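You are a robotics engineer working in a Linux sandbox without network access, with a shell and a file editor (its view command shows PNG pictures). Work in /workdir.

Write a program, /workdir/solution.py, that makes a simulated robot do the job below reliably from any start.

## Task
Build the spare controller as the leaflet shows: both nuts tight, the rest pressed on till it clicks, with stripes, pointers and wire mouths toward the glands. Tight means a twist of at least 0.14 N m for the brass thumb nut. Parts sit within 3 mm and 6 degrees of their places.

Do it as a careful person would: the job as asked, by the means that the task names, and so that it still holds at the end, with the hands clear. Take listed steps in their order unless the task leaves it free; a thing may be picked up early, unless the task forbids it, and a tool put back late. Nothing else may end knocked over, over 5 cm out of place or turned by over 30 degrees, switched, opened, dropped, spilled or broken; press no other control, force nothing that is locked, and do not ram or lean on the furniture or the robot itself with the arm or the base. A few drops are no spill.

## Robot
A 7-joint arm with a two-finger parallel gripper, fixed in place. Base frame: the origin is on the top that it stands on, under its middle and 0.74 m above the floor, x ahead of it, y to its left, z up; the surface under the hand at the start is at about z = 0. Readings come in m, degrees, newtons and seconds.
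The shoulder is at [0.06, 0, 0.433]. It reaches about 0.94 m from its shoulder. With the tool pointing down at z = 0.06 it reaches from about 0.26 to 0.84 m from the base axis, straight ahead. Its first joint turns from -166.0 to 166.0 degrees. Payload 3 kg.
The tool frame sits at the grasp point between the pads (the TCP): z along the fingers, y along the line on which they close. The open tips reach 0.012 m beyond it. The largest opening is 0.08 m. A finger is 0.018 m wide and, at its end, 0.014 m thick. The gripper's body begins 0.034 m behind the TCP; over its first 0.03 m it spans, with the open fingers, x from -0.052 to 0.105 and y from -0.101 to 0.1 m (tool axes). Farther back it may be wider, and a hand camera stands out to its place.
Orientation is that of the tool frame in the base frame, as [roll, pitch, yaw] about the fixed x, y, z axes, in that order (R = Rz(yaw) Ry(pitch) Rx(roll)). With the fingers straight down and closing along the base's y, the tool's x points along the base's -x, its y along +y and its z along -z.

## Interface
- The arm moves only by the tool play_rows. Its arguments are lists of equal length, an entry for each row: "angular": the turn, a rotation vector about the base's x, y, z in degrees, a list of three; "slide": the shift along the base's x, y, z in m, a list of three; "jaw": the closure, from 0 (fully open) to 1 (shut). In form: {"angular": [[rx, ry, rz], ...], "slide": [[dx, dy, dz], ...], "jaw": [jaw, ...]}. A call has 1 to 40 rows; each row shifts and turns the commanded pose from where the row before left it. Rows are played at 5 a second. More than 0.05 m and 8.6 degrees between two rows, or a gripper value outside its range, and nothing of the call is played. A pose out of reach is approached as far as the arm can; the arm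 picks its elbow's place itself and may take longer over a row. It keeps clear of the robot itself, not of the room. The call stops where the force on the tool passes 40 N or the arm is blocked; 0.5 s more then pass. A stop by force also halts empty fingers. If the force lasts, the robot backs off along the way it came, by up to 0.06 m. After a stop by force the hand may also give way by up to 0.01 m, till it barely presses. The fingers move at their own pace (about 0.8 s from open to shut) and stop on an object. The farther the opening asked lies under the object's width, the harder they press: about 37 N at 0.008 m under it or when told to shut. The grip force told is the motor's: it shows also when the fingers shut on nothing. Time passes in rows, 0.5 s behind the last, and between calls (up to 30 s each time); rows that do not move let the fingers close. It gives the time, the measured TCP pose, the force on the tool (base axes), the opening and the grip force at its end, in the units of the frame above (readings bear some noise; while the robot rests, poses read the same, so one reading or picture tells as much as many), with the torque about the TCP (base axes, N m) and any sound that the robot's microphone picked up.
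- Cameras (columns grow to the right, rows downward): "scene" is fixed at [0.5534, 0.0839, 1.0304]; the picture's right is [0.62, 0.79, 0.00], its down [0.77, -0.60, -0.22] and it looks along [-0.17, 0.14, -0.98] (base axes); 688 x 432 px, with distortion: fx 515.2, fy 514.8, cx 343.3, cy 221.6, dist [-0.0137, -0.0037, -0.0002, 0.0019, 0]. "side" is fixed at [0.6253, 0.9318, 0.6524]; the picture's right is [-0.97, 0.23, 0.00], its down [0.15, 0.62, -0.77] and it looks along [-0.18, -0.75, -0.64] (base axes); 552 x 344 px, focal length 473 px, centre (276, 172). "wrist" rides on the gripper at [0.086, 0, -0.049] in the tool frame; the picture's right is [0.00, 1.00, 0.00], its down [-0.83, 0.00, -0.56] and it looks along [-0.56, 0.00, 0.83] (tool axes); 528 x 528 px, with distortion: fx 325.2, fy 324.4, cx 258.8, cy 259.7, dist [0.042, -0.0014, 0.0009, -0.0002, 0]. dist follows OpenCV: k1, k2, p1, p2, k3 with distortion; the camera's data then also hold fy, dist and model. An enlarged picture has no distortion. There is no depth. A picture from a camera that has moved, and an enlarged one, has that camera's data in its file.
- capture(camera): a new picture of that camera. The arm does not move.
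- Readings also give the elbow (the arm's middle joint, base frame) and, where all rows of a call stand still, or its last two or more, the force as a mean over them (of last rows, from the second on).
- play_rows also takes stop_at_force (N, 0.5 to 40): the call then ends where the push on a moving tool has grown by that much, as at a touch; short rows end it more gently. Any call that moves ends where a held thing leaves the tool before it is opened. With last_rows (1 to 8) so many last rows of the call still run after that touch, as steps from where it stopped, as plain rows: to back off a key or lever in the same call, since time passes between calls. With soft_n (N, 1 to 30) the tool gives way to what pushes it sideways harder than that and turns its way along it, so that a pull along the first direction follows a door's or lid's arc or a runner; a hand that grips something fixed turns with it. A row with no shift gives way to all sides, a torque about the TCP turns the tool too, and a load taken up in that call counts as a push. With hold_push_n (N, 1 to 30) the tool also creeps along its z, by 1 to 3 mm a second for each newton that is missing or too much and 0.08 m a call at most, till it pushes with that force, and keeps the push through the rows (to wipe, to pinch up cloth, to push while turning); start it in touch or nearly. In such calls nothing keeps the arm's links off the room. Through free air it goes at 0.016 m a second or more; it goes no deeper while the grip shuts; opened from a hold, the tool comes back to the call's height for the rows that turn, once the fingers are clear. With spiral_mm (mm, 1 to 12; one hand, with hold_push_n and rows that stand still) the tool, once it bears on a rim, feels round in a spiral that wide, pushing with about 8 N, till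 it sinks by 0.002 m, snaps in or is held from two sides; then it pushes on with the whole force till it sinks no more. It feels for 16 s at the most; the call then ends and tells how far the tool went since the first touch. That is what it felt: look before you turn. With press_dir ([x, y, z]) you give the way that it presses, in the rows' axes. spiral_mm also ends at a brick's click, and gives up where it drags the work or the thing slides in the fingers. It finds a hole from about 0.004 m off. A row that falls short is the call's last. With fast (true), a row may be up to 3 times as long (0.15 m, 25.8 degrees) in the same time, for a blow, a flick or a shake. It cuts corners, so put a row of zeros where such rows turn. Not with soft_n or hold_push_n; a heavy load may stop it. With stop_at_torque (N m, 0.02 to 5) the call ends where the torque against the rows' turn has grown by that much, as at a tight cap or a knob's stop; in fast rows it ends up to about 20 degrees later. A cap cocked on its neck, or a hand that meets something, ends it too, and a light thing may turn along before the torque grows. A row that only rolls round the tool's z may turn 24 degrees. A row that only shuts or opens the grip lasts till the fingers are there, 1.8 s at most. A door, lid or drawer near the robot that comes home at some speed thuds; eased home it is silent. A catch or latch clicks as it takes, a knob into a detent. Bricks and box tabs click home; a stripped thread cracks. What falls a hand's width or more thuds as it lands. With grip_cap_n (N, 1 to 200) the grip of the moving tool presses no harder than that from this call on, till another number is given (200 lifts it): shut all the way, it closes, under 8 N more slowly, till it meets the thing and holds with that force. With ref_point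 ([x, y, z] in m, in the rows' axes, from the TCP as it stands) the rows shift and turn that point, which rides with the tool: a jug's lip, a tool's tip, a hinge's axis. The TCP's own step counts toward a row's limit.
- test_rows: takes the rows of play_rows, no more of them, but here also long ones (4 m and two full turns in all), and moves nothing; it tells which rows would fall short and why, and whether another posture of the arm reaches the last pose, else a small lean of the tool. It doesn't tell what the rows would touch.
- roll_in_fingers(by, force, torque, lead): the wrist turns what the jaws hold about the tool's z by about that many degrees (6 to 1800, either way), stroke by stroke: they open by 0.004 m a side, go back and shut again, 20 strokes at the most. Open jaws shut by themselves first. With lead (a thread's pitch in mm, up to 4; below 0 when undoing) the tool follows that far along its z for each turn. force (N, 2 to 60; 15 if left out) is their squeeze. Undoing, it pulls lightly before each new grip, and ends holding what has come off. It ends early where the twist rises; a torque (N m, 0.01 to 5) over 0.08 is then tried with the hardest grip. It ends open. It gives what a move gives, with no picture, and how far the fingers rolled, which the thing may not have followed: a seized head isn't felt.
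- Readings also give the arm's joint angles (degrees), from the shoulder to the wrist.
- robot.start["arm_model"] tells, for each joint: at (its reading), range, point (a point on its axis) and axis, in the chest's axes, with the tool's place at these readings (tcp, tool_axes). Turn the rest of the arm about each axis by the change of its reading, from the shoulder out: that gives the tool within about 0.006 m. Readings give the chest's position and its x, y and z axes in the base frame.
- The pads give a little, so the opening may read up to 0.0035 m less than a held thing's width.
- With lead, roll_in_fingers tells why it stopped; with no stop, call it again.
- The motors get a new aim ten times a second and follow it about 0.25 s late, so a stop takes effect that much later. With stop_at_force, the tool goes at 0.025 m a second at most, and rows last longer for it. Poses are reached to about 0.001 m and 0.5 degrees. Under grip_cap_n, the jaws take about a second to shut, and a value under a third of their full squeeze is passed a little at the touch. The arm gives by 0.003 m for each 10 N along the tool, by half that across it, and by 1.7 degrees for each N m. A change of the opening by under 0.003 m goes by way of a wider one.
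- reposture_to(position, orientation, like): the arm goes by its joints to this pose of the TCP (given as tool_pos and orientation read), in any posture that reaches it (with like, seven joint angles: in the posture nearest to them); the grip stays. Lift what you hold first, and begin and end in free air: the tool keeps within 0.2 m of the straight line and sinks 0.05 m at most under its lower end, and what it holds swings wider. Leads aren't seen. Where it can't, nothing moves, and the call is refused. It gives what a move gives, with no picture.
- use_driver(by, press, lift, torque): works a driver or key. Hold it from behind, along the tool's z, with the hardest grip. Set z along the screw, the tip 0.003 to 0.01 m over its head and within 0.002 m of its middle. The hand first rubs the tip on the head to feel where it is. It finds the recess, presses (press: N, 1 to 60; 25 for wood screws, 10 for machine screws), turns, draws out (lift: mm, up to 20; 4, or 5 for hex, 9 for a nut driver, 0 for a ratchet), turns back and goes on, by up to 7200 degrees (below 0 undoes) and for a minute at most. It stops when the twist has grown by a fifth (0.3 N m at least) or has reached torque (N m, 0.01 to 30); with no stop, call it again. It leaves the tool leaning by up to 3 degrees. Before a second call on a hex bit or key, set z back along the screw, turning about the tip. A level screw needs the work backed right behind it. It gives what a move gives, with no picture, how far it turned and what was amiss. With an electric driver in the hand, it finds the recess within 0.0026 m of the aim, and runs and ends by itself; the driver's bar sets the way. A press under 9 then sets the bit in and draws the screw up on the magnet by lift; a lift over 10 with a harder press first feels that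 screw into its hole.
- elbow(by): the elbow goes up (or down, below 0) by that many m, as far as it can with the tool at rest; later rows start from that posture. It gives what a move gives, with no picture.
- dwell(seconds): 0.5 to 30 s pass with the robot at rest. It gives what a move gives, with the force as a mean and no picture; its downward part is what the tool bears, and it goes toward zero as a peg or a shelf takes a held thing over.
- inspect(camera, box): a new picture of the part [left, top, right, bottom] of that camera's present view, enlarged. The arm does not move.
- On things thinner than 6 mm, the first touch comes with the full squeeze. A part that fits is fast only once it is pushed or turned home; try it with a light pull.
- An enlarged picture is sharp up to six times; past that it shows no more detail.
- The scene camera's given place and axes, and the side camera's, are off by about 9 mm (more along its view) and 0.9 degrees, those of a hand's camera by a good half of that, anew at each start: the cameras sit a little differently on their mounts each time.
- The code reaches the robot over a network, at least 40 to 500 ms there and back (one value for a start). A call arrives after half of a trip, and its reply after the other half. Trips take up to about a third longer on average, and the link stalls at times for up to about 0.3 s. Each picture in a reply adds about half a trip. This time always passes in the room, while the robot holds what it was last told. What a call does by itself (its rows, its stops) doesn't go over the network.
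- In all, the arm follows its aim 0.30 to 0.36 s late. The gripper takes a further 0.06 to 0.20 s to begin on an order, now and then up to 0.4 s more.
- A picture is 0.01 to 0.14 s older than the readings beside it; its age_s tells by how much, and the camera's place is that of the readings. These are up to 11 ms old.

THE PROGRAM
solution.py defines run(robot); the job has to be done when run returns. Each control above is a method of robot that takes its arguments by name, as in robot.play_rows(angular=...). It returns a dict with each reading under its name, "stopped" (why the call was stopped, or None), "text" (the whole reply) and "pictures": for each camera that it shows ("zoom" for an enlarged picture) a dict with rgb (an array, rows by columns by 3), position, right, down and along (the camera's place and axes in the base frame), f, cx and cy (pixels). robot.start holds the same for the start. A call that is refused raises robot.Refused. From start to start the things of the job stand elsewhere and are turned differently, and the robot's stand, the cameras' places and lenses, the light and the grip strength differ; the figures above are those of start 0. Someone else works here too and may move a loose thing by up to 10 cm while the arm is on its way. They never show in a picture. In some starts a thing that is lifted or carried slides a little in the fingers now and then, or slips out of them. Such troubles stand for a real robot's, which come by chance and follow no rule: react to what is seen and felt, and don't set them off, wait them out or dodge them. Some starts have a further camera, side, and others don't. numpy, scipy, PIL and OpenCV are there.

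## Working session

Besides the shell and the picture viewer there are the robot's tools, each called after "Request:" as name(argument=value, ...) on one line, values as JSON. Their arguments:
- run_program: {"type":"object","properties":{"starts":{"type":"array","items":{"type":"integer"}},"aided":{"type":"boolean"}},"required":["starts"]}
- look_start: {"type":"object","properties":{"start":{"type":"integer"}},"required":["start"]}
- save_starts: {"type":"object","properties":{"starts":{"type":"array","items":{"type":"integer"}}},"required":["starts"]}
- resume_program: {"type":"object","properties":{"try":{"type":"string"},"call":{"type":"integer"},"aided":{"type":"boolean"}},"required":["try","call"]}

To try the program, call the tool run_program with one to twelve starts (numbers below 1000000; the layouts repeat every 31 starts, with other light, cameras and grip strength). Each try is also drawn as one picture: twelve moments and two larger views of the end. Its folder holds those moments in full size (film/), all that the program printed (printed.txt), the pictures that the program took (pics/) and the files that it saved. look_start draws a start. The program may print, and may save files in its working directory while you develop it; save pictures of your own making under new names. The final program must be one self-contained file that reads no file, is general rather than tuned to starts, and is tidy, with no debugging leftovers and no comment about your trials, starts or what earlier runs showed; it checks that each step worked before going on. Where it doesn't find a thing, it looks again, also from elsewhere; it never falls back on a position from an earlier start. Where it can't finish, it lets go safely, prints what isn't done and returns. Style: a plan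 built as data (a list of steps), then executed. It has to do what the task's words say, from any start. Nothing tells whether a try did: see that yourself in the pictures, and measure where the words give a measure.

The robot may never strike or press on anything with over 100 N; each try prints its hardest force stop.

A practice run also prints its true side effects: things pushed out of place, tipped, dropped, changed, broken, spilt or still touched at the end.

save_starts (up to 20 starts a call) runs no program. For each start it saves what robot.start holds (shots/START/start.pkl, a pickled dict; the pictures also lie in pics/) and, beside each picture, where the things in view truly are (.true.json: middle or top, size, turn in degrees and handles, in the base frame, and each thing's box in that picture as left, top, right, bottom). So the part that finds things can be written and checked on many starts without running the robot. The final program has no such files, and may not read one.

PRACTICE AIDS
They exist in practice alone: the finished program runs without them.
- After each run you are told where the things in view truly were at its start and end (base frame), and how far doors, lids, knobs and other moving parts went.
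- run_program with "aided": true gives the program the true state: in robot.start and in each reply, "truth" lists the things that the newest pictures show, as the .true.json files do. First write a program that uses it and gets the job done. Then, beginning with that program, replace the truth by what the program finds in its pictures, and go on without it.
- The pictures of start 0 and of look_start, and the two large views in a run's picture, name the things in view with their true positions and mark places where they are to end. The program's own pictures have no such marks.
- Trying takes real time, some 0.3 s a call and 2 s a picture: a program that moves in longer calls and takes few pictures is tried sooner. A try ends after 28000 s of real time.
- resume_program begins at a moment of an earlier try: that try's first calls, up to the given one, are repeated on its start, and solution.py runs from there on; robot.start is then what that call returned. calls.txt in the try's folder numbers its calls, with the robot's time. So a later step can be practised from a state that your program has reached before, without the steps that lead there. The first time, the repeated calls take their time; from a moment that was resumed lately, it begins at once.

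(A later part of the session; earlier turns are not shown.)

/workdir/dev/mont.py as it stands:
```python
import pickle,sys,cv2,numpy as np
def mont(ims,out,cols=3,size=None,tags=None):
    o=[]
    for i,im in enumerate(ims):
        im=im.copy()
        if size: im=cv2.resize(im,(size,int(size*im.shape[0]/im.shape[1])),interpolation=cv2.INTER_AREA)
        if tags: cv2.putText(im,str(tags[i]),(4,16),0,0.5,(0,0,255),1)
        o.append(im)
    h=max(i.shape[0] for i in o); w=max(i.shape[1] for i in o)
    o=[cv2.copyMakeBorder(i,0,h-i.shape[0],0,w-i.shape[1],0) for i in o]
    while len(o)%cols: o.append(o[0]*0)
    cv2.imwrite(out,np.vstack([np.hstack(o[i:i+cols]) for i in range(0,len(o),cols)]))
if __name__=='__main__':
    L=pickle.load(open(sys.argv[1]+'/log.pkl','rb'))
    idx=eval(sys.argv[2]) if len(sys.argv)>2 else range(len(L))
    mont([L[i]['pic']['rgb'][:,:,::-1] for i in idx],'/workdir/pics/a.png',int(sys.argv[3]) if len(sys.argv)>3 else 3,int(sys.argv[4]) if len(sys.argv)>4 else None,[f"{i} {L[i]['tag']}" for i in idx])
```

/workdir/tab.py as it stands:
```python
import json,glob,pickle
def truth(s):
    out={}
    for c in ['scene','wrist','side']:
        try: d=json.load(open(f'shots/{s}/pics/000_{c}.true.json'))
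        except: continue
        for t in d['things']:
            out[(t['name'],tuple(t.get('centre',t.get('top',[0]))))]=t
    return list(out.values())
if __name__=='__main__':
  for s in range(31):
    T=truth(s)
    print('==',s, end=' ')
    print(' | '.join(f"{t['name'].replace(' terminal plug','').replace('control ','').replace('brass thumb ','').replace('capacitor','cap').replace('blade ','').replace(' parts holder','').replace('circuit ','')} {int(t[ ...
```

View /workdir/start0/pics/000_scene.png

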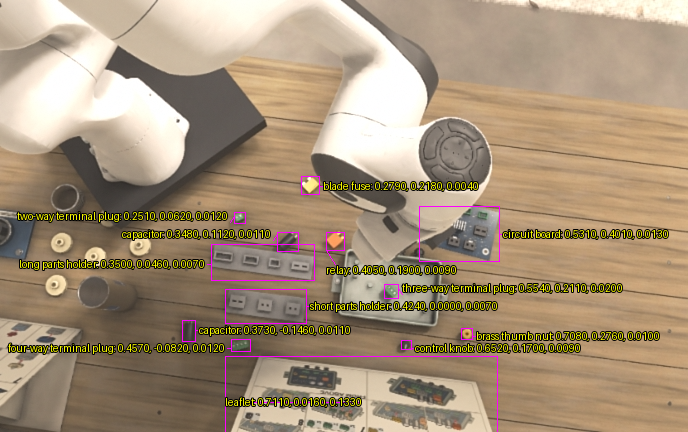

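```bash
cd /workdir && cat dev/tools.py && cat dev/s2.py && ls runs | tail -40 && ls shots/0 shots/0/pics && cat shots/0/pics/*scene.true.json | head -80
```

```text
import sys,glob,pickle,os
sys.path.insert(0,'/workdir/dev')
from mont import mont
def use(g,*pats):
    for f in sorted(glob.glob('/workdir/src/*.py')):
        if not pats or os.path.basename(f)[:2] in pats: exec(compile(open(f).read(),f,'exec'),g)
use(globals(),'01','02','03')
np.set_printoptions(precision=2,suppress=True,linewidth=200)
def load(r): return pickle.load(open(glob.glob(f'/workdir/runs/{r}*/log.pkl')[0],'rb'))
def draw(view,items,zoom=1,crop=None):
    im=cv2.resize(view.rgb[:,:,::-1],None,fx=zoom,fy=zoom,interpolation=cv2.INTER_CUBIC).copy()
    for shape,pose in items:
        p,s,a,_=shape.edges_seen(apply(inverse(pose),view.eye))
        for u in (view.project(apply(pose,p))+.5)*zoom-.5:
            if abs(u).max()<5000: cv2.circle(im,tuple(int(round(x*8)) for x in u),4,(255,0,255),-1,cv2.LINE_AA,3)
    if crop:
        shape,pose=items[0]; c=(view.project(apply(pose,shape.middle))*zoom).astype(int); r=int(shape.radius*crop*view.scale(pose[:3,3])*zoom)
        im=cv2.getRectSubPix(im,(2*r,2*r),(float(c[0]),float(c[1])))
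    return im
def measure(make,par,free,groups,reaches=(3,2,1.5,1,.7,.5),spacing=1.0,mount=None):
    """groups: list of [pose, views, spread]; fits the named dims"""
    par=dict(par); free=list(free); p0=np.array([par[k] for k in free],float); n=len(free); guess=[g[0] for g in groups]
    for reach in reaches:
        sh=Shape(make(par),spacing); D=[]; E0=ENDS(sh.solids); P=sh.edges.points; dv=E0[:,1]-E0[:,0]
        t=np.clip(np.einsum('nej,ej->ne',P[:,None]-E0[:,0],dv)/(dv**2).sum(1),0,1); eo=np.linalg.norm(E0[:,0]+t[...,None]*dv-P[:,None],axis=2).argmin(1); pw=t[np.arange(len(P)),eo]
        for k in free:
            d=(ENDS(make({**par,k:par[k]+.01}))-E0)[eo]/.01
            D.append(d[:,0]+(d[:,1]-d[:,0])*pw[:,None])
        D=np.array(D).reshape(n,-1,3); S=[[EdgeSearch(v,sh,g[0],reach) for v in g[1]] for g in groups]; dp=np.zeros(n); cur=np.array([par[k] for k in free],float)
        from scipy.spatial import cKDTree
        tree=cKDTree(P)
        for ss in S:
            for s in ss: s.seen=tree.query(s.points)[1] if len(s.points) else np.zeros(0,int)
        nv=sum(len(s) for s in S); off=np.zeros((nv,3))
        for width in reach*np.array([.8,.6,.45,.35,.3]):
            m=n+6*len(groups)+3*nv; N=np.zeros((m,m)); b=np.zeros(m); N[:n,:n]=np.eye(n)/4; b[:n]=(p0-cur-dp)/4; W=[]; vi=0
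            for gi,g in enumerate(groups):
                sl=slice(n+6*gi,n+6*gi+6); pr=np.diag(np.array(g[2],float)**-2); N[sl,sl]+=pr; b[sl]+=pr@twist_between(g[0],guess[gi])
                for s in S[gi]:
                    w=apply(g[0],s.points+np.einsum('k,knj->nj',dp,D[:,s.seen]))+off[vi]; mi,we=s.match(w,width)
                    J=np.zeros((len(w),m)); J[:,:n]=np.einsum('knj,nj->nk',D[:,s.seen]@g[0][:3,:3].T,s.across); J[:,sl]=s.slopes(w,g[0][:3,3])
                    o=n+6*len(groups)+3*vi; J[:,o:o+3]=s.across; k=len(w)*.02/width**2+1; N[o:o+3,o:o+3]+=np.eye(3)*k; b[o:o+3]-=off[vi]*k; vi+=1
                    N+=J.T*we@J/width**2; b+=J.T@(we*mi)/width**2; W.append(we)
            x=np.linalg.solve(N,b); dp+=x[:n]; off+=x[n+6*len(groups):].reshape(-1,3)
            for gi,g in enumerate(groups): g[0]=nudged(g[0],x[n+6*gi:n+6*gi+6])
        for k,d in zip(free,dp): par[k]+=d
    sd=np.sqrt(np.diag(np.linalg.inv(N)))[:n]
    print(' '.join(f"{k}={par[k]:.2f}"+('?' if s>.1 else '') for k,s in zip(free,sd)),'support',np.concatenate(W).mean().round(2))
    for g in groups: print('   pose',g[0][:3,3],Rotation.from_matrix(g[0][:3,:3]).as_euler('xyz',degrees=True))
    return par
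def calib(shape,pose,views,mount,reaches=(4,3,2,1.5,1,.7,.5),spread=(20,20,1e-3,1e-3,1e-3,10)):
    guess=pose
    for reach in reaches:
        for v in views: v.pose=v.tool@mount
        S=[EdgeSearch(v,shape,pose,reach) for v in views]
        for width in reach*np.array([.8,.6,.45,.35,.3]):
            N=np.diag(np.r_[spread,[10]*3,[2]*3].astype(float)**-2); b=N@np.r_[twist_between(pose,guess),twist_between(mount,NOM)]; W=[]
            for s in S:
                v=s.view; now=v.tool@mount; w=apply(v.pose@inverse(now)@pose,s.points); mi,we=s.match(w,width)
                J=np.c_[s.slopes(w,pose[:3,3]),-s.slopes(w,v.eye)@np.kron(np.eye(2),v.tool[:3,:3])]
                N+=J.T*we@J/width**2; b+=J.T@(we*mi)/width**2; W.append(we)
            x=np.linalg.solve(N,b); pose=nudged(pose,x[:6]); mount=nudged(mount,x[6:])
    for v in views: v.pose=v.tool@mount
    print('mount',twist_between(NOM,mount),'pose',pose[:3,3],heading(pose[:3,0]),np.array([w.mean() for w in W]))
    return pose,mount

NOM=shift(86,0,-49)@turn(Y*-34.2)@turn(Z*90)
def TP(l):
    T=shift(l['p']*1000); T[:3,:3]=l['R']; return T
def VW(l,M): return View(l['pic'],TP(l),M)
def G(p): return type('g',(),p)
def ENDS(solids): return np.concatenate([s.corners[s.edges[:,:2]] for s in solids])
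from tools import *
sys.path.insert(0,'.')
from tab import truth
for s in range(31):
    st=pickle.load(open(f'shots/{s}/start.pkl','rb')); h0=heading(st['tool_pos'])
    T=truth(s); P=np.array([t['centre'] for t in T if t['name'] not in('leaflet','impeller') and 'pump' not in t['name']])*1000
    h=np.degrees(np.arctan2(P[:,1],P[:,0])); r=np.hypot(P[:,0],P[:,1])
    lf=[t for t in T if t['name']=='leaflet']; w=''
    if lf:
        n=turn(Z*lf[0]['yaw'])[:3,1]; w=(round(heading(n)),round(n@np.array(lf[0]['centre'])*1000))
    print(s,round(h0),'rel',round((h-h0).min()),round((h-h0).max()),'abs',round(h.min()),round(h.max()),'r',round(r.min()),round(r.max()),len(P),'leaflet',w,{t['name'] for t in T}-{t['name'] for t in truth(0)})
ims=[]
plate=Shape([block(-10,0,320,300,80,100,'k')],4)
lf=Shape([Solid([(-96.5,0),(96.5,0),(37.5,265)],-210,210,'p',turn(Z*90)@turn(X*90))],4)
for s,c in ((0,'side'),(4,'scene'),(8,'scene'),(9,'scene'),(11,'scene'),(19,'scene')):
    st=pickle.load(open(f'shots/{s}/start.pkl','rb')); v=View(st['pictures'][c],np.eye(4),camera_pose(st['pictures'][c]))
    it=[(plate,np.eye(4))]+[(lf,flat(t['centre'][0]*1000,t['centre'][1]*1000,t['yaw'])) for t in truth(s) if t['name']=='leaflet']
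    ims.append(draw(v,it,1))
mont(ims,'pics/a.png',3)
007_start0
008_start0
009_start0
010_start0
011_start0
012_start0
013_start0
014_start0
015_start0
016_start0
017_start31
017_start32
017_start33
017_start34
018_start62
018_start63
019_start64
019_start65
019_start66
019_start67
019_start68
019_start69
019_start70
019_start71
019_start72
019_start73
020_start74
020_start75
021_start75
021_start76
021_start77
021_start78
021_start79
021_start80
021_start81
021_start82
021_start83
021_start84
021_start85
021_start86
shots/0:
pics
start.pkl

shots/0/pics:
000_scene.json
000_scene.png
000_scene.true.json
000_side.json
000_side.png
000_side.true.json
000_wrist.json
000_wrist.png
000_wrist.true.json
{"time_s": 0.0, "things": [{"name": "circuit board", "centre": [0.531, 0.401, 0.013], "size": [0.166, 0.104, 0.026], "yaw": -143.0, "tilt": 0, "foot_top_z": [0.0, 0.026], "box": [419, 206, 499, 261]}, {"name": "capacitor", "centre": [0.373, -0.146, 0.011], "size": [0.022, 0.022, 0.041], "yaw": 50.0, "tilt": 90, "foot_top_z": [-0.004, 0.026], "box": [182, 320, 195, 341]}, {"name": "capacitor", "centre": [0.348, 0.112, 0.011], "size": [0.022, 0.022, 0.041], "yaw": 8.0, "tilt": 90, "foot_top_z": [-0.001, 0.024], "box": [277, 232, 298, 251]}, {"name": "relay", "centre": [0.405, 0.19, 0.009], "size": [0.024, 0.018, 0.032], "yaw": -177.0, "tilt": 90, "foot_top_z": [0.0, 0.018], "box": [326, 232, 344, 250]}, {"name": "blade fuse", "centre": [0.279, 0.218, 0.004], "size": [0.029, 0.009, 0.029], "yaw": 96.0, "tilt": 89, "foot_top_z": [-0.001, 0.009], "box": [301, 176, 319, 194]}, {"name": "two-way terminal plug", "centre": [0.251, 0.062, 0.012], "size": [0.016, 0.014, 0.024], "yaw": 76.0, "tilt": 0, "foot_top_z": [0.0, 0.025], "box": [234, 212, 245, 223]}, {"name": "three-way terminal plug",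 "centre": [0.554, 0.211, 0.02], "size": [0.024, 0.014, 0.024], "yaw": 6.0, "tilt": 0, "foot_top_z": [0.008, 0.033], "box": [384, 284, 398, 298]}, {"name": "four-way terminal plug", "centre": [0.457, -0.082, 0.012], "size": [0.031, 0.014, 0.024], "yaw": 66.0, "tilt": 0, "foot_top_z": [0.0, 0.025], "box": [231, 339, 250, 351]}, {"name": "control knob", "centre": [0.421, 0.335, 0.009], "size": [0.016, 0.015, 0.017], "yaw": -123.0, "tilt": 0, "foot_top_z": [0.0, 0.017]}, {"name": "control knob", "centre": [0.652, 0.17, 0.009], "size": [0.016, 0.015, 0.017], "yaw": 37.0, "tilt": 0, "foot_top_z": [0.0, 0.017], "box": [401, 340, 411, 349]}, {"name": "brass thumb nut", "centre": [0.445, 0.286, 0.01], "size": [0.019, 0.019, 0.019], "yaw": 143.0, "tilt": 0, "foot_top_z": [0.0, 0.019]}, {"name": "brass thumb nut", "centre": [0.708, 0.276, 0.01], "size": [0.019, 0.019, 0.019], "yaw": -28.0, "tilt": 0, "foot_top_z": [0.0, 0.019], "box": [461, 328, 472, 339]}, {"name": "leaflet", "centre": [0.711, 0.016, 0.133], "size": [0.42, 0.193, 0.265], "yaw": -134.0, "tilt": 0, "foot_top_z": [0.0, 0.265], "box": [225, 356, 497, 446]}, {"name": "long parts holder", "centre": [0.35, 0.046, 0.007], "size": [0.204, 0.048, 0.014], "yaw": -135.0, "tilt": 0, "foot_top_z": [0.0, 0.014], "box": [211, 244, 314, 280]}, {"name": "short parts holder", "centre": [0.424, 0.0, 0.007], "size": [0.156, 0.048, 0.014], "yaw": -135.0, "tilt": 0, "foot_top_z": [0.0, 0.014], "box": [225, 289, 306, 323]}]}
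```

```bash
cd /workdir && ls -lt dev | head -50 && wc -l dev/*.py | tail -50 && cat tab.py
```

```text
total 188
-rw-r--r-- 1 agent agent  307 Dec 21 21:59 w6.py
-rw-r--r-- 1 agent agent 1401 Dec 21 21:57 w5.py
-rw-r--r-- 1 agent agent 1399 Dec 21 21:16 p1.py
-rw-r--r-- 1 agent agent 1256 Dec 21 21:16 w4.py
-rw-r--r-- 1 agent agent  675 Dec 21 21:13 w3.py
-rw-r--r-- 1 agent agent 1713 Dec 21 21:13 e.py
-rw-r--r-- 1 agent agent 2261 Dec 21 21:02 hook.py
-rw-r--r-- 1 agent agent 2091 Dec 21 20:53 w2.py
-rw-r--r-- 1 agent agent 1255 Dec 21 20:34 w1.py
-rw-r--r-- 1 agent agent  154 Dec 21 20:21 q2.py
-rw-r--r-- 1 agent agent 1028 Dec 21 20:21 q1.py
-rw-r--r-- 1 agent agent  637 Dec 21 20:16 v11.py
-rw-r--r-- 1 agent agent  479 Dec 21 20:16 v12.py
-rw-r--r-- 1 agent agent  613 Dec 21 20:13 v6.py
-rw-r--r-- 1 agent agent 2230 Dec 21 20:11 v7.py
-rw-r--r-- 1 agent agent 1457 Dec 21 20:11 v5.py
-rw-r--r-- 1 agent agent 1708 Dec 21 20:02 v10.py
-rw-r--r-- 1 agent agent  748 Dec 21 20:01 v9.py
-rw-r--r-- 1 agent agent 1585 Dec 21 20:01 v8.py
-rw-r--r-- 1 agent agent  439 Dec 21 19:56 st.py
-rw-r--r-- 1 agent agent 4851 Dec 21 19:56 tools.py
-rw-r--r-- 1 agent agent  815 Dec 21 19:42 v4.py
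-rw-r--r-- 1 agent agent 1034 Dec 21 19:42 d.py
-rw-r--r-- 1 agent agent 2671 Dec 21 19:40 v3.py
-rw-r--r-- 1 agent agent  725 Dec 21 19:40 v2.py
-rw-r--r-- 1 agent agent 3822 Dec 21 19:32 c2.py
-rw-r--r-- 1 agent agent  472 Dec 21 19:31 v1.py
-rw-r--r-- 1 agent agent  795 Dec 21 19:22 t1.py
-rw-r--r-- 1 agent agent 1263 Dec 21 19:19 c1.py
-rw-r--r-- 1 agent agent  648 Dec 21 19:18 k1.py
-rw-r--r-- 1 agent agent 1278 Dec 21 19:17 s2.py
-rw-r--r-- 1 agent agent  398 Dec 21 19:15 s1.py
-rw-r--r-- 1 agent agent  256 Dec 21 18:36 M0t.npy
-rw-r--r-- 1 agent agent  674 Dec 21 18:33 m4.py
-rw-r--r-- 1 agent agent 4962 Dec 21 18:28 x1.py
-rw-r--r-- 1 agent agent 2043 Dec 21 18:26 m3.py
-rw-r--r-- 1 agent agent 1905 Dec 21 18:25 m1.py
-rw-r--r-- 1 agent agent 2476 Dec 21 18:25 m2.py
-rw-r--r-- 1 agent agent  256 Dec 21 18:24 M0.npy
-rw-r--r-- 1 agent agent  963 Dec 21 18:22 o1.py
-rw-r--r-- 1 agent agent  184 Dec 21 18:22 mount0.npy
-rw-r--r-- 1 agent agent 3872 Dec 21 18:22 ba.py
-rw-r--r-- 1 agent agent 4321 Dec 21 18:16 x0.py
-rw-r--r-- 1 agent agent  945 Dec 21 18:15 mont.py
   67 dev/ba.py
   19 dev/c1.py
   54 dev/c2.py
   16 dev/d.py
   23 dev/e.py
   36 dev/hook.py
   12 dev/k1.py
   27 dev/m1.py
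   35 dev/m2.py
   31 dev/m3.py
   15 dev/m4.py
   16 dev/mont.py
   17 dev/o1.py
   24 dev/p1.py
   19 dev/q1.py
    2 dev/q2.py
    8 dev/s1.py
   19 dev/s2.py
    5 dev/st.py
   13 dev/t1.py
   72 dev/tools.py
    9 dev/v1.py
   18 dev/v10.py
   10 dev/v11.py
    7 dev/v12.py
   11 dev/v2.py
   30 dev/v3.py
   11 dev/v4.py
   19 dev/v5.py
    8 dev/v6.py
   27 dev/v7.py
   22 dev/v8.py
   12 dev/v9.py
   17 dev/w1.py
   30 dev/w2.py
   11 dev/w3.py
   18 dev/w4.py
   24 dev/w5.py
    6 dev/w6.py
   77 dev/x0.py
   65 dev/x1.py
  962 total
import json,glob,pickle
def truth(s):
    out={}
    for c in ['scene','wrist','side']:
        try: d=json.load(open(f'shots/{s}/pics/000_{c}.true.json'))
        except: continue
        for t in d['things']:
            out[(t['name'],tuple(t.get('centre',t.get('top',[0]))))]=t
    return list(out.values())
if __name__=='__main__':
  for s in range(31):
    T=truth(s)
    print('==',s, end=' ')
    print(' | '.join(f"{t['name'].replace(' terminal plug','').replace('control ','').replace('brass thumb ','').replace('capacitor','cap').replace('blade ','').replace(' parts holder','').replace('circuit ','')} {int(t['centre'][0]*1000)},{int(t['centre'][1]*1000)},{int(t['centre'][2]*1000)} y{int(t['yaw'])} t{t['tilt']}" for t in T))
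```

```bash
cd /workdir && for r in 010 011 012 013 014 015 016; do echo "== $r"; ls runs/${r}_start0 | tr '\n' ' '; head -c 1500 runs/${r}_start0/printed.txt; done
```

```text
== 010
calls.txt film film.png log.pkl pics printed.txt solution.py go 5.8 [ 373.5 -146.9   92.8] [-0.3 -0.3 -0.2  0.1  0.1 -0.2] F [-0.4, 0.0, 0.3] [0.0, 0.01, 0.04] w 0.08 0.1 
grip 7.2 [ 373.8 -146.8   92.8]  F [-0.3, 0.6, 0.6] [0.0, -0.01, 0.01] w 0.0333 0.1 ['mean force: [0.11, -0.19, -0.1]']
mv 8.8 [ 374.7 -147.1   12.4] [ 0.9 -0.5 -0.6  0.1  0.1 -0.2] F [-0.2, 1.1, 1.7] [-0.02, -0.01, 0.02] w 0.0333 0.0 
grip 11.6 [ 374.5 -147.    12.4]  F [0.4, 0.1, 0.4] [0.02, 0.01, -0.04] w 0.021 4.3 ['mean force: [0.05, -0.08, 0.21]']
mv 13.0 [ 374.3 -146.    92.7] [ 0.5  0.6 -0.3  0.1  0.1 -0.2] F [-0.3, -0.1, -0.7] [0.02, 0.02, -0.03] w 0.021 4.5 
    held capacitor [-1.64  0.08  1.7 ] [0.373, -0.145, 0.091] 50.0 90
go 15.9 [440.7 218.4  89.8] [ 0.1  0.  -0.2 -0.1 -0.   0.1] F [0.3, 1.0, -0.6] [0.03, -0.03, 0.01] w 0.021 4.6 
mv 17.2 [441.2 218.1  41.6] [-0.1  0.4 -0.4 -0.1 -0.1  0.1] F [-0.1, 0.4, -1.2] [0.02, 0.01, -0.01] w 0.021 4.4 
mv 19.2 [440.9 217.9  33.8] [-0.4  0.2  0.8 -0.1 -0.1  0.2] F [-0.9, 1.9, 2.9] [-0.05, -0.01, 0.02] w 0.021 4.3 
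    piv capacitor [-2.83 -0.16 -0.21] [0.439, 0.22, 0.034] 57.0 78
mv 20.7 [440.7 217.9  30.4] [-0.6  0.2  1.4 -0.2 -0.1  0.1] F [-0.4, 0.0, 2.8] [-0.05, -0.02, 0.0] w 0.0211 4.3 
    piv capacitor [-3.39  0.41 -0.61] [0.438, 0.22, 0.031] 66.0 68
mv 22.2 [441.1 217.9  25.7] [-0.2  0.2  0.7 -0.2 -0.1  0.1] F [-1.2, 0.1, 2.8] [-0.03, -0.02, -0.02] w 0.0211 5.2 
    piv capacitor [-4.38 -0.01 -1.32] [0.438, 0.221, 0.027] 76.0 54
mv 23.7 [441.  218.   21.2] [-0.3  0.3  0.2 -0.2 -0.1  0.1] F [-1.2, 1.1, 3.2]== 011
calls.txt film film.png log.pkl pics printed.txt solution.py go 3.0 [554.  210.7  89.1] [ 0.  -0.3  0.1  0.2 -0.1 -0.1] F [-0.4, 0.0, 0.3] [0.0, 0.01, 0.04] w 0.08 0.1 
grip 4.5 [553.9 210.7  89. ]  F [-0.3, 0.6, 0.6] [0.0, -0.01, 0.01] w 0.0357 0.1 ['mean force: [0.1, -0.18, -0.09]']
mv 5.9 [554.8 210.7  28.3] [ 0.8 -0.3 -0.7  0.2 -0.1 -0.1] F [0.1, -0.6, -0.1] [-0.01, 0.04, 0.0] w 0.0357 0.1 
grip 7.1 [554.7 210.7  28.2]  F [0.2, -0.3, 0.2] [0.0, -0.02, -0.02] w 0.0231 37.2 ['mean force: [0.12, 0.0, 0.18]']
mv 8.2 [553.1 210.3  88.9] [-0.9 -0.7 -0.1  0.2 -0.1 -0.1] F [-0.8, -0.8, 0.3] [-0.01, -0.01, -0.02] w 0.0231 37.3 
go 10.9 [340.5 319.8  82.1] [ 0.5 -0.2  0.1  0.2 -0.1 -0.2] F [0.1, 0.4, 0.1] [0.04, -0.01, 0.0] w 0.0231 37.3 
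mv 13.1 [340.1 320.2  25.4] [ 0.1  0.2 -0.6  0.2 -0.1 -0.2] F [-0.9, 0.2, 0.5] [0.01, -0.02, 0.0] w 0.0231 36.6 
mv 14.6 [340.1 320.1  20.4] [ 0.1  0.1  2.4  0.2 -0.1 -0.2] F [0.6, -0.3, 0.9] [0.03, -0.03, 0.0] w 0.0231 36.5 ["stopped in row 4: the force on the tool changed by as much as was asked; the commanded pose now lies on the row's line, as far along as the tool got"]
grip 15.8 [340.1 320.1  20.3]  F [0.5, 0.1, -0.3] [0.01, 0.01, -0.01] w 0.0359 0.0 ['mean force: [-0.1, -0.03, -0.18]']
mv 17.2 [340.6 319.8  89.3] [ 0.5 -0.3 -1.1  0.   0.   0. ] F [0.0, 0.3, -0.5] [-0.03, -0.02, 0.0] w 0.0359 0.0 
go 19.4 [532.1 399.5  84.2] [ 0.7 -0.7 -0.3 -0.1  0.1  0.2] F [0.0, -1.4, -0.6] [0.01, -0.03, 0.0] w 0.0359 0.0 
grip 20.5 [531.  400.5  84.3]  F [-0.3, 0.0, 0.4] [0.04, 0.0, 0.0] w 0.0419 0.0 ['mean force: == 012
calls.txt film film.png log.pkl pics printed.txt solution.py grip 35.8 [548.9 214.9  38.9]  F [0.6, 0.6, 0.4] [-0.01, 0.01, -0.04] w 0.0419 0.0 ['mean force: [-0.22, -0.07, 0.09]']
mv 37.2 [548.4 214.8 107.7] [-0.3 -0.1 -1.3  0.   0.   0. ] F [-0.7, -0.1, -0.2] [0.04, 0.0, 0.01] w 0.0419 0.1 
go 38.7 [445.  286.2  92. ] [ 0.   0.2  0.5  0.1 -0.1  0.1] F [0.0, 0.4, 0.1] [-0.03, -0.02, 0.02] w 0.0419 0.0 
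grip 39.9 [445.  286.1  91.8]  F [-0.8, -0.8, 0.4] [0.02, 0.02, -0.03] w 0.0318 0.2 ['mean force: [-0.08, -0.04, -0.14]']
mv 43.6 [445.8 285.4  20.6] [ 0.8 -0.6 -0.9  0.1 -0.1  0.1] F [0.0, 0.3, 0.1] [0.02, 0.01, 0.04] w 0.0318 0.1 
grip 44.8 [445.8 285.4  20.4]  F [-0.2, 0.3, 1.0] [0.01, 0.03, 0.01] w 0.0176 37.0 ['mean force: [-0.13, 0.2, -0.26]']
mv 46.1 [444.5 286.7  90.5] [-0.5  0.7 -1.   0.1 -0.1  0.1] F [-0.1, 0.4, -1.2] [0.02, 0.01, -0.01] w 0.0176 37.2 
    held brass thumb nut [ 0.57 -0.16 10.5 ] [0.444, 0.287, 0.08] 143.0 0
go 48.2 [624.3 240.7  89.6] [-0.1 -0.5  0.1  0.1 -0.1  0. ] F [-0.9, 0.2, 0.2] [-0.01, 0.0, 0.01] w 0.0176 36.8 
mv 49.6 [624.4 240.7  59.3] [ 0.  -0.5 -0.2  0.1 -0.1  0. ] F [-0.7, 0.0, 0.1] [0.01, 0.03, -0.03] w 0.0176 37.6 
    hover brass thumb nut [ 0.5  -0.09 11.3 ] [0.624, 0.241, 0.048] 143.0 0
mv 52.3 [624.4 240.8  43.4] [ 0.  -0.4  3.9  0.1 -0.1  0. ] F [0.9, -0.3, 0.6] [0.01, 0.02, -0.01] w 0.0176 36.8 ["stopped in row 10: the force on the tool changed by as much as was asked; the commanded pose now lies on the row's line, as far along as the tool got"]
    down brass thumb nut [ 0.42 -0.16 11.4 == 013
calls.txt film film.png log.pkl pics printed.txt solution.py go 391.3 [405.9 182.9  83.6] [ 0.5 -0.1  0.1 -0.1  0.2  0.1] F [-0.2, 0.4, -1.1] [0.02, -0.01, -0.02] w 0.032 0.1 
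grip 392.5 [405.5 183.3  83.7]  F [-0.3, 1.0, 0.0] [0.0, 0.01, -0.01] w 0.0358 0.1 ['mean force: [0.11, -0.09, 0.13]']
mv 395.4 [406.3 182.8  38.5] [ 0.9 -0.2 25.  -0.1  0.2  0.1] F [-0.7, -1.1, 0.8] [0.02, -0.05, -0.03] w 0.0357 0.1 ["stopped in row 3: the force on the tool changed by as much as was asked; the commanded pose now lies on the row's line, as far along as the tool got"]
grip 398.3 [406.1 182.4  38.4]  F [0.5, 0.6, -0.7] [0.01, -0.04, 0.0] w 0.0001 0.0 ['mean force: [0.03, -0.23, 0.04]']
mv 399.7 [406.4 182.3 118.2] [ 0.1 -0.5 -0.3  0.1 -0.1  0. ] F [-0.5, 0.1, 0.5] [0.01, -0.01, 0.01] w 0.0001 0.2 
go 402.9 [436.6 225.3  87.7] [ 0.1  0.1  0.2 -0.   0.2  0. ] F [0.4, -0.4, 0.3] [0.02, -0.02, 0.0] w 0.0001 0.1 
mv 404.2 [437.3 223.7  38.2] [ 0.8 -1.5  0.7  0.   0.2  0.1] F [0.2, 0.4, -0.3] [0.0, 0.01, -0.01] w 0.0001 0.1 
mv 407.7 [454.  208.5  46.8] [ 0.7 -0.  -0.4  0.   0.1  0.2] F [0.0, 0.2, -0.1] [-0.05, -0.02, 0.01] w 0.0001 0.1 
mv 410.5 [452.4 209.7  48.2] [ 0.2  0.1  0.4  0.   0.  -0.1] F [0.1, -0.1, 0.0] [0.0, 0.05, 0.03] w 0.0001 0.2 
mv 412.1 [449.4 210.7  85.2] [-0.7 -1.  -0.6  0.   0.  -0.1] F [-0.5, 0.2, 0.1] [-0.01, 0.01, -0.01] w 0.0001 0.0 
go 414.8 [300.1 400.1  80.1] [ 0.1  0.1  0.1 -0.   0.   0.2] F [0.1, -0.2, -0.1] [0.02, -0.01, 0.0] w 0.0001 0.1 
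mv 418.5 [299.8 400.   20.8] [-0.2  0.   0.8  0.1  0.1  0.2] F [0.4, 0.0, -0.5] [0.== 014
calls.txt film film.png log.pkl pics printed.txt solution.py grip 452.8 [449.4 211.6  93.1]  F [-0.2, 0.4, -1.1] [-0.01, 0.0, -0.02] w 0.0002 28.6 ['mean force: [0.17, -0.07, -0.16]']
go 455.0 [522.6 187.7  87.8] [ 0.2  0.1 -0.2 -0.1  0.  -0.2] F [-0.1, 0.3, -0.3] [0.0, 0.02, 0.0] w 0.0002 28.9 
mv 456.2 [522.4 187.7  67.7] [-0.   0.1 -0.3 -0.1  0.  -0.2] F [-0.3, 0.1, -0.8] [-0.03, 0.02, -0.01] w 0.0002 28.6 
mv 459.9 [522.4 188.4  54.2] [-0.   0.8  0.2 -0.1  0.  -0.2] F [0.4, 0.2, 1.0] [-0.01, 0.0, 0.02] w 0.0002 28.8 
mv 461.6 [522.4 188.2  53. ] [-0.   0.6  0.  -0.1  0.  -0.2] F [0.5, -0.1, -0.1] [0.01, -0.01, 0.01] w 0.0002 29.0 ['mean force: [0.12, -0.29, 0.12]']
mv 463.1 [522.5 188.3  52. ] [ 0.1  0.7  0.  -0.1  0.  -0.2] F [0.5, 0.1, -0.3] [0.01, 0.01, -0.01] w 0.0002 28.8 ['mean force: [-0.11, -0.05, -0.27]']
mv 464.8 [522.2 188.2  51.1] [-0.2  0.6  0.1 -0.1  0.  -0.2] F [-0.6, -0.5, -0.7] [0.03, -0.03, 0.04] w 0.0002 28.2 ['mean force: [0.01, 0.08, 0.06]']
mv 466.3 [522.4 188.2  49.7] [-0.   0.6 -0.3 -0.1  0.  -0.2] F [-0.6, 0.3, -0.8] [0.0, 0.0, 0.0] w 0.0002 28.9 ['mean force: [-0.02, -0.09, 0.08]']
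mv 467.9 [522.4 188.1  48.9] [-0.   0.5 -0.1 -0.1  0.  -0.2] F [-0.3, 1.1, 0.0] [0.04, 0.03, -0.04] w 0.0002 28.3 ['mean force: [-0.01, -0.02, -0.04]']
mv 469.4 [522.4 188.1  48. ] [-0.   0.5  0.  -0.1  0.  -0.2] F [1.6, 0.2, -0.3] [0.01, 0.0, -0.01] w 0.0002 28.8 ['mean force: [-0.07, -0.21, -0.15]']
mv 471.0 [522.2 188.   46.8] [-0.2  0.4 -0.2 -0.1  0.  -0.2] F [-1.4, -0.6, 0.8] [0.0, 0.02, -0.02] w 0.0002 28.7 ['mean force: [== 015
calls.txt film film.png log.pkl pics printed.txt solution.py start 451.7 [449.5 211.4  92.9]  F [-0.4, 0.0, 0.3] [0.0, 0.01, 0.04] w 0.0002 28.8 ['2.65 times; it has an f, cx and cy of its own']
== 016
calls.txt film film.png log.pkl pics printed.txt solution.py go 3.0 [554.4 210.9  88.8] [ 0.4 -0.1 -0.2  0.2 -0.2 -0. ] F [-0.4, 0.0, 0.3] [0.0, 0.01, 0.04] w 0.08 0.1 
grip 4.4 [554.2 210.9  88.6]  F [-0.3, 0.6, 0.6] [0.0, -0.01, 0.01] w 0.0357 0.1 ['mean force: [0.11, -0.19, -0.1]']
mv 5.7 [554.1 210.2  28.4] [ 0.1 -0.8 -0.6  0.2 -0.2 -0. ] F [0.1, -0.6, -0.1] [-0.01, 0.04, 0.0] w 0.0357 0.1 
grip 6.9 [554.  210.2  28.3]  F [0.3, -0.3, 0.1] [0.0, -0.02, -0.02] w 0.0231 37.2 ['mean force: [0.15, 0.02, 0.1]']
mv 8.1 [554.  210.3  88.5] [ 0.  -0.7 -0.5 -0.1 -0.1  0. ] F [-0.3, -0.1, -0.5] [0.02, 0.02, -0.03] w 0.0232 36.2 
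go 9.8 [339.6 320.4  81.9] [-0.4  0.4 -0.1 -0.2  0.1 -0. ] F [-0.5, 0.1, 0.4] [0.01, -0.01, 0.01] w 0.0232 36.8 
mv 10.9 [339.6 320.   25.3] [-0.4  0.  -0.7  0.1 -0.1 -0.1] F [-0.1, -0.1, 0.3] [-0.04, 0.02, 0.01] w 0.0232 36.8 
mv 12.5 [340.2 320.7  20.5] [ 0.2  0.7  2.5  0.1 -0.1 -0.1] F [0.5, -0.1, 1.2] [0.0, 0.0, -0.02] w 0.0232 36.9 ["stopped in row 4: the force on the tool changed by as much as was asked; the commanded pose now lies on the row's line, as far along as the tool got"]
grip 13.7 [340.2 320.6  20.4]  F [-0.2, 0.1, 0.3] [0.0, 0.01, -0.02] w 0.0358 0.1 ['mean force: [-0.04, -0.12, -0.11]']
mv 15.1 [340.5 320.1  89.5] [ 0.3 -0.6 -1.   0.   0.   0. ] F [0.8, -0.8, 1.1] [-0.03, -0.02, -0.02] w 0.0358 0.0 
go 17.3 [531.4 399.9  84.3] [-0.  -0.3 -0.2  0.1  0.1  0.2] F [0.1, -0.2, -0.1] [0.02, 0.01, -0.01] w 0.0358 0.0 
grip 18.5 [531.3 400.1  84.2]  F [-0.3, 1.1, 0.0] [0.04, 0.03, -0.04] w 0.0417 0.1 ['mean 
```

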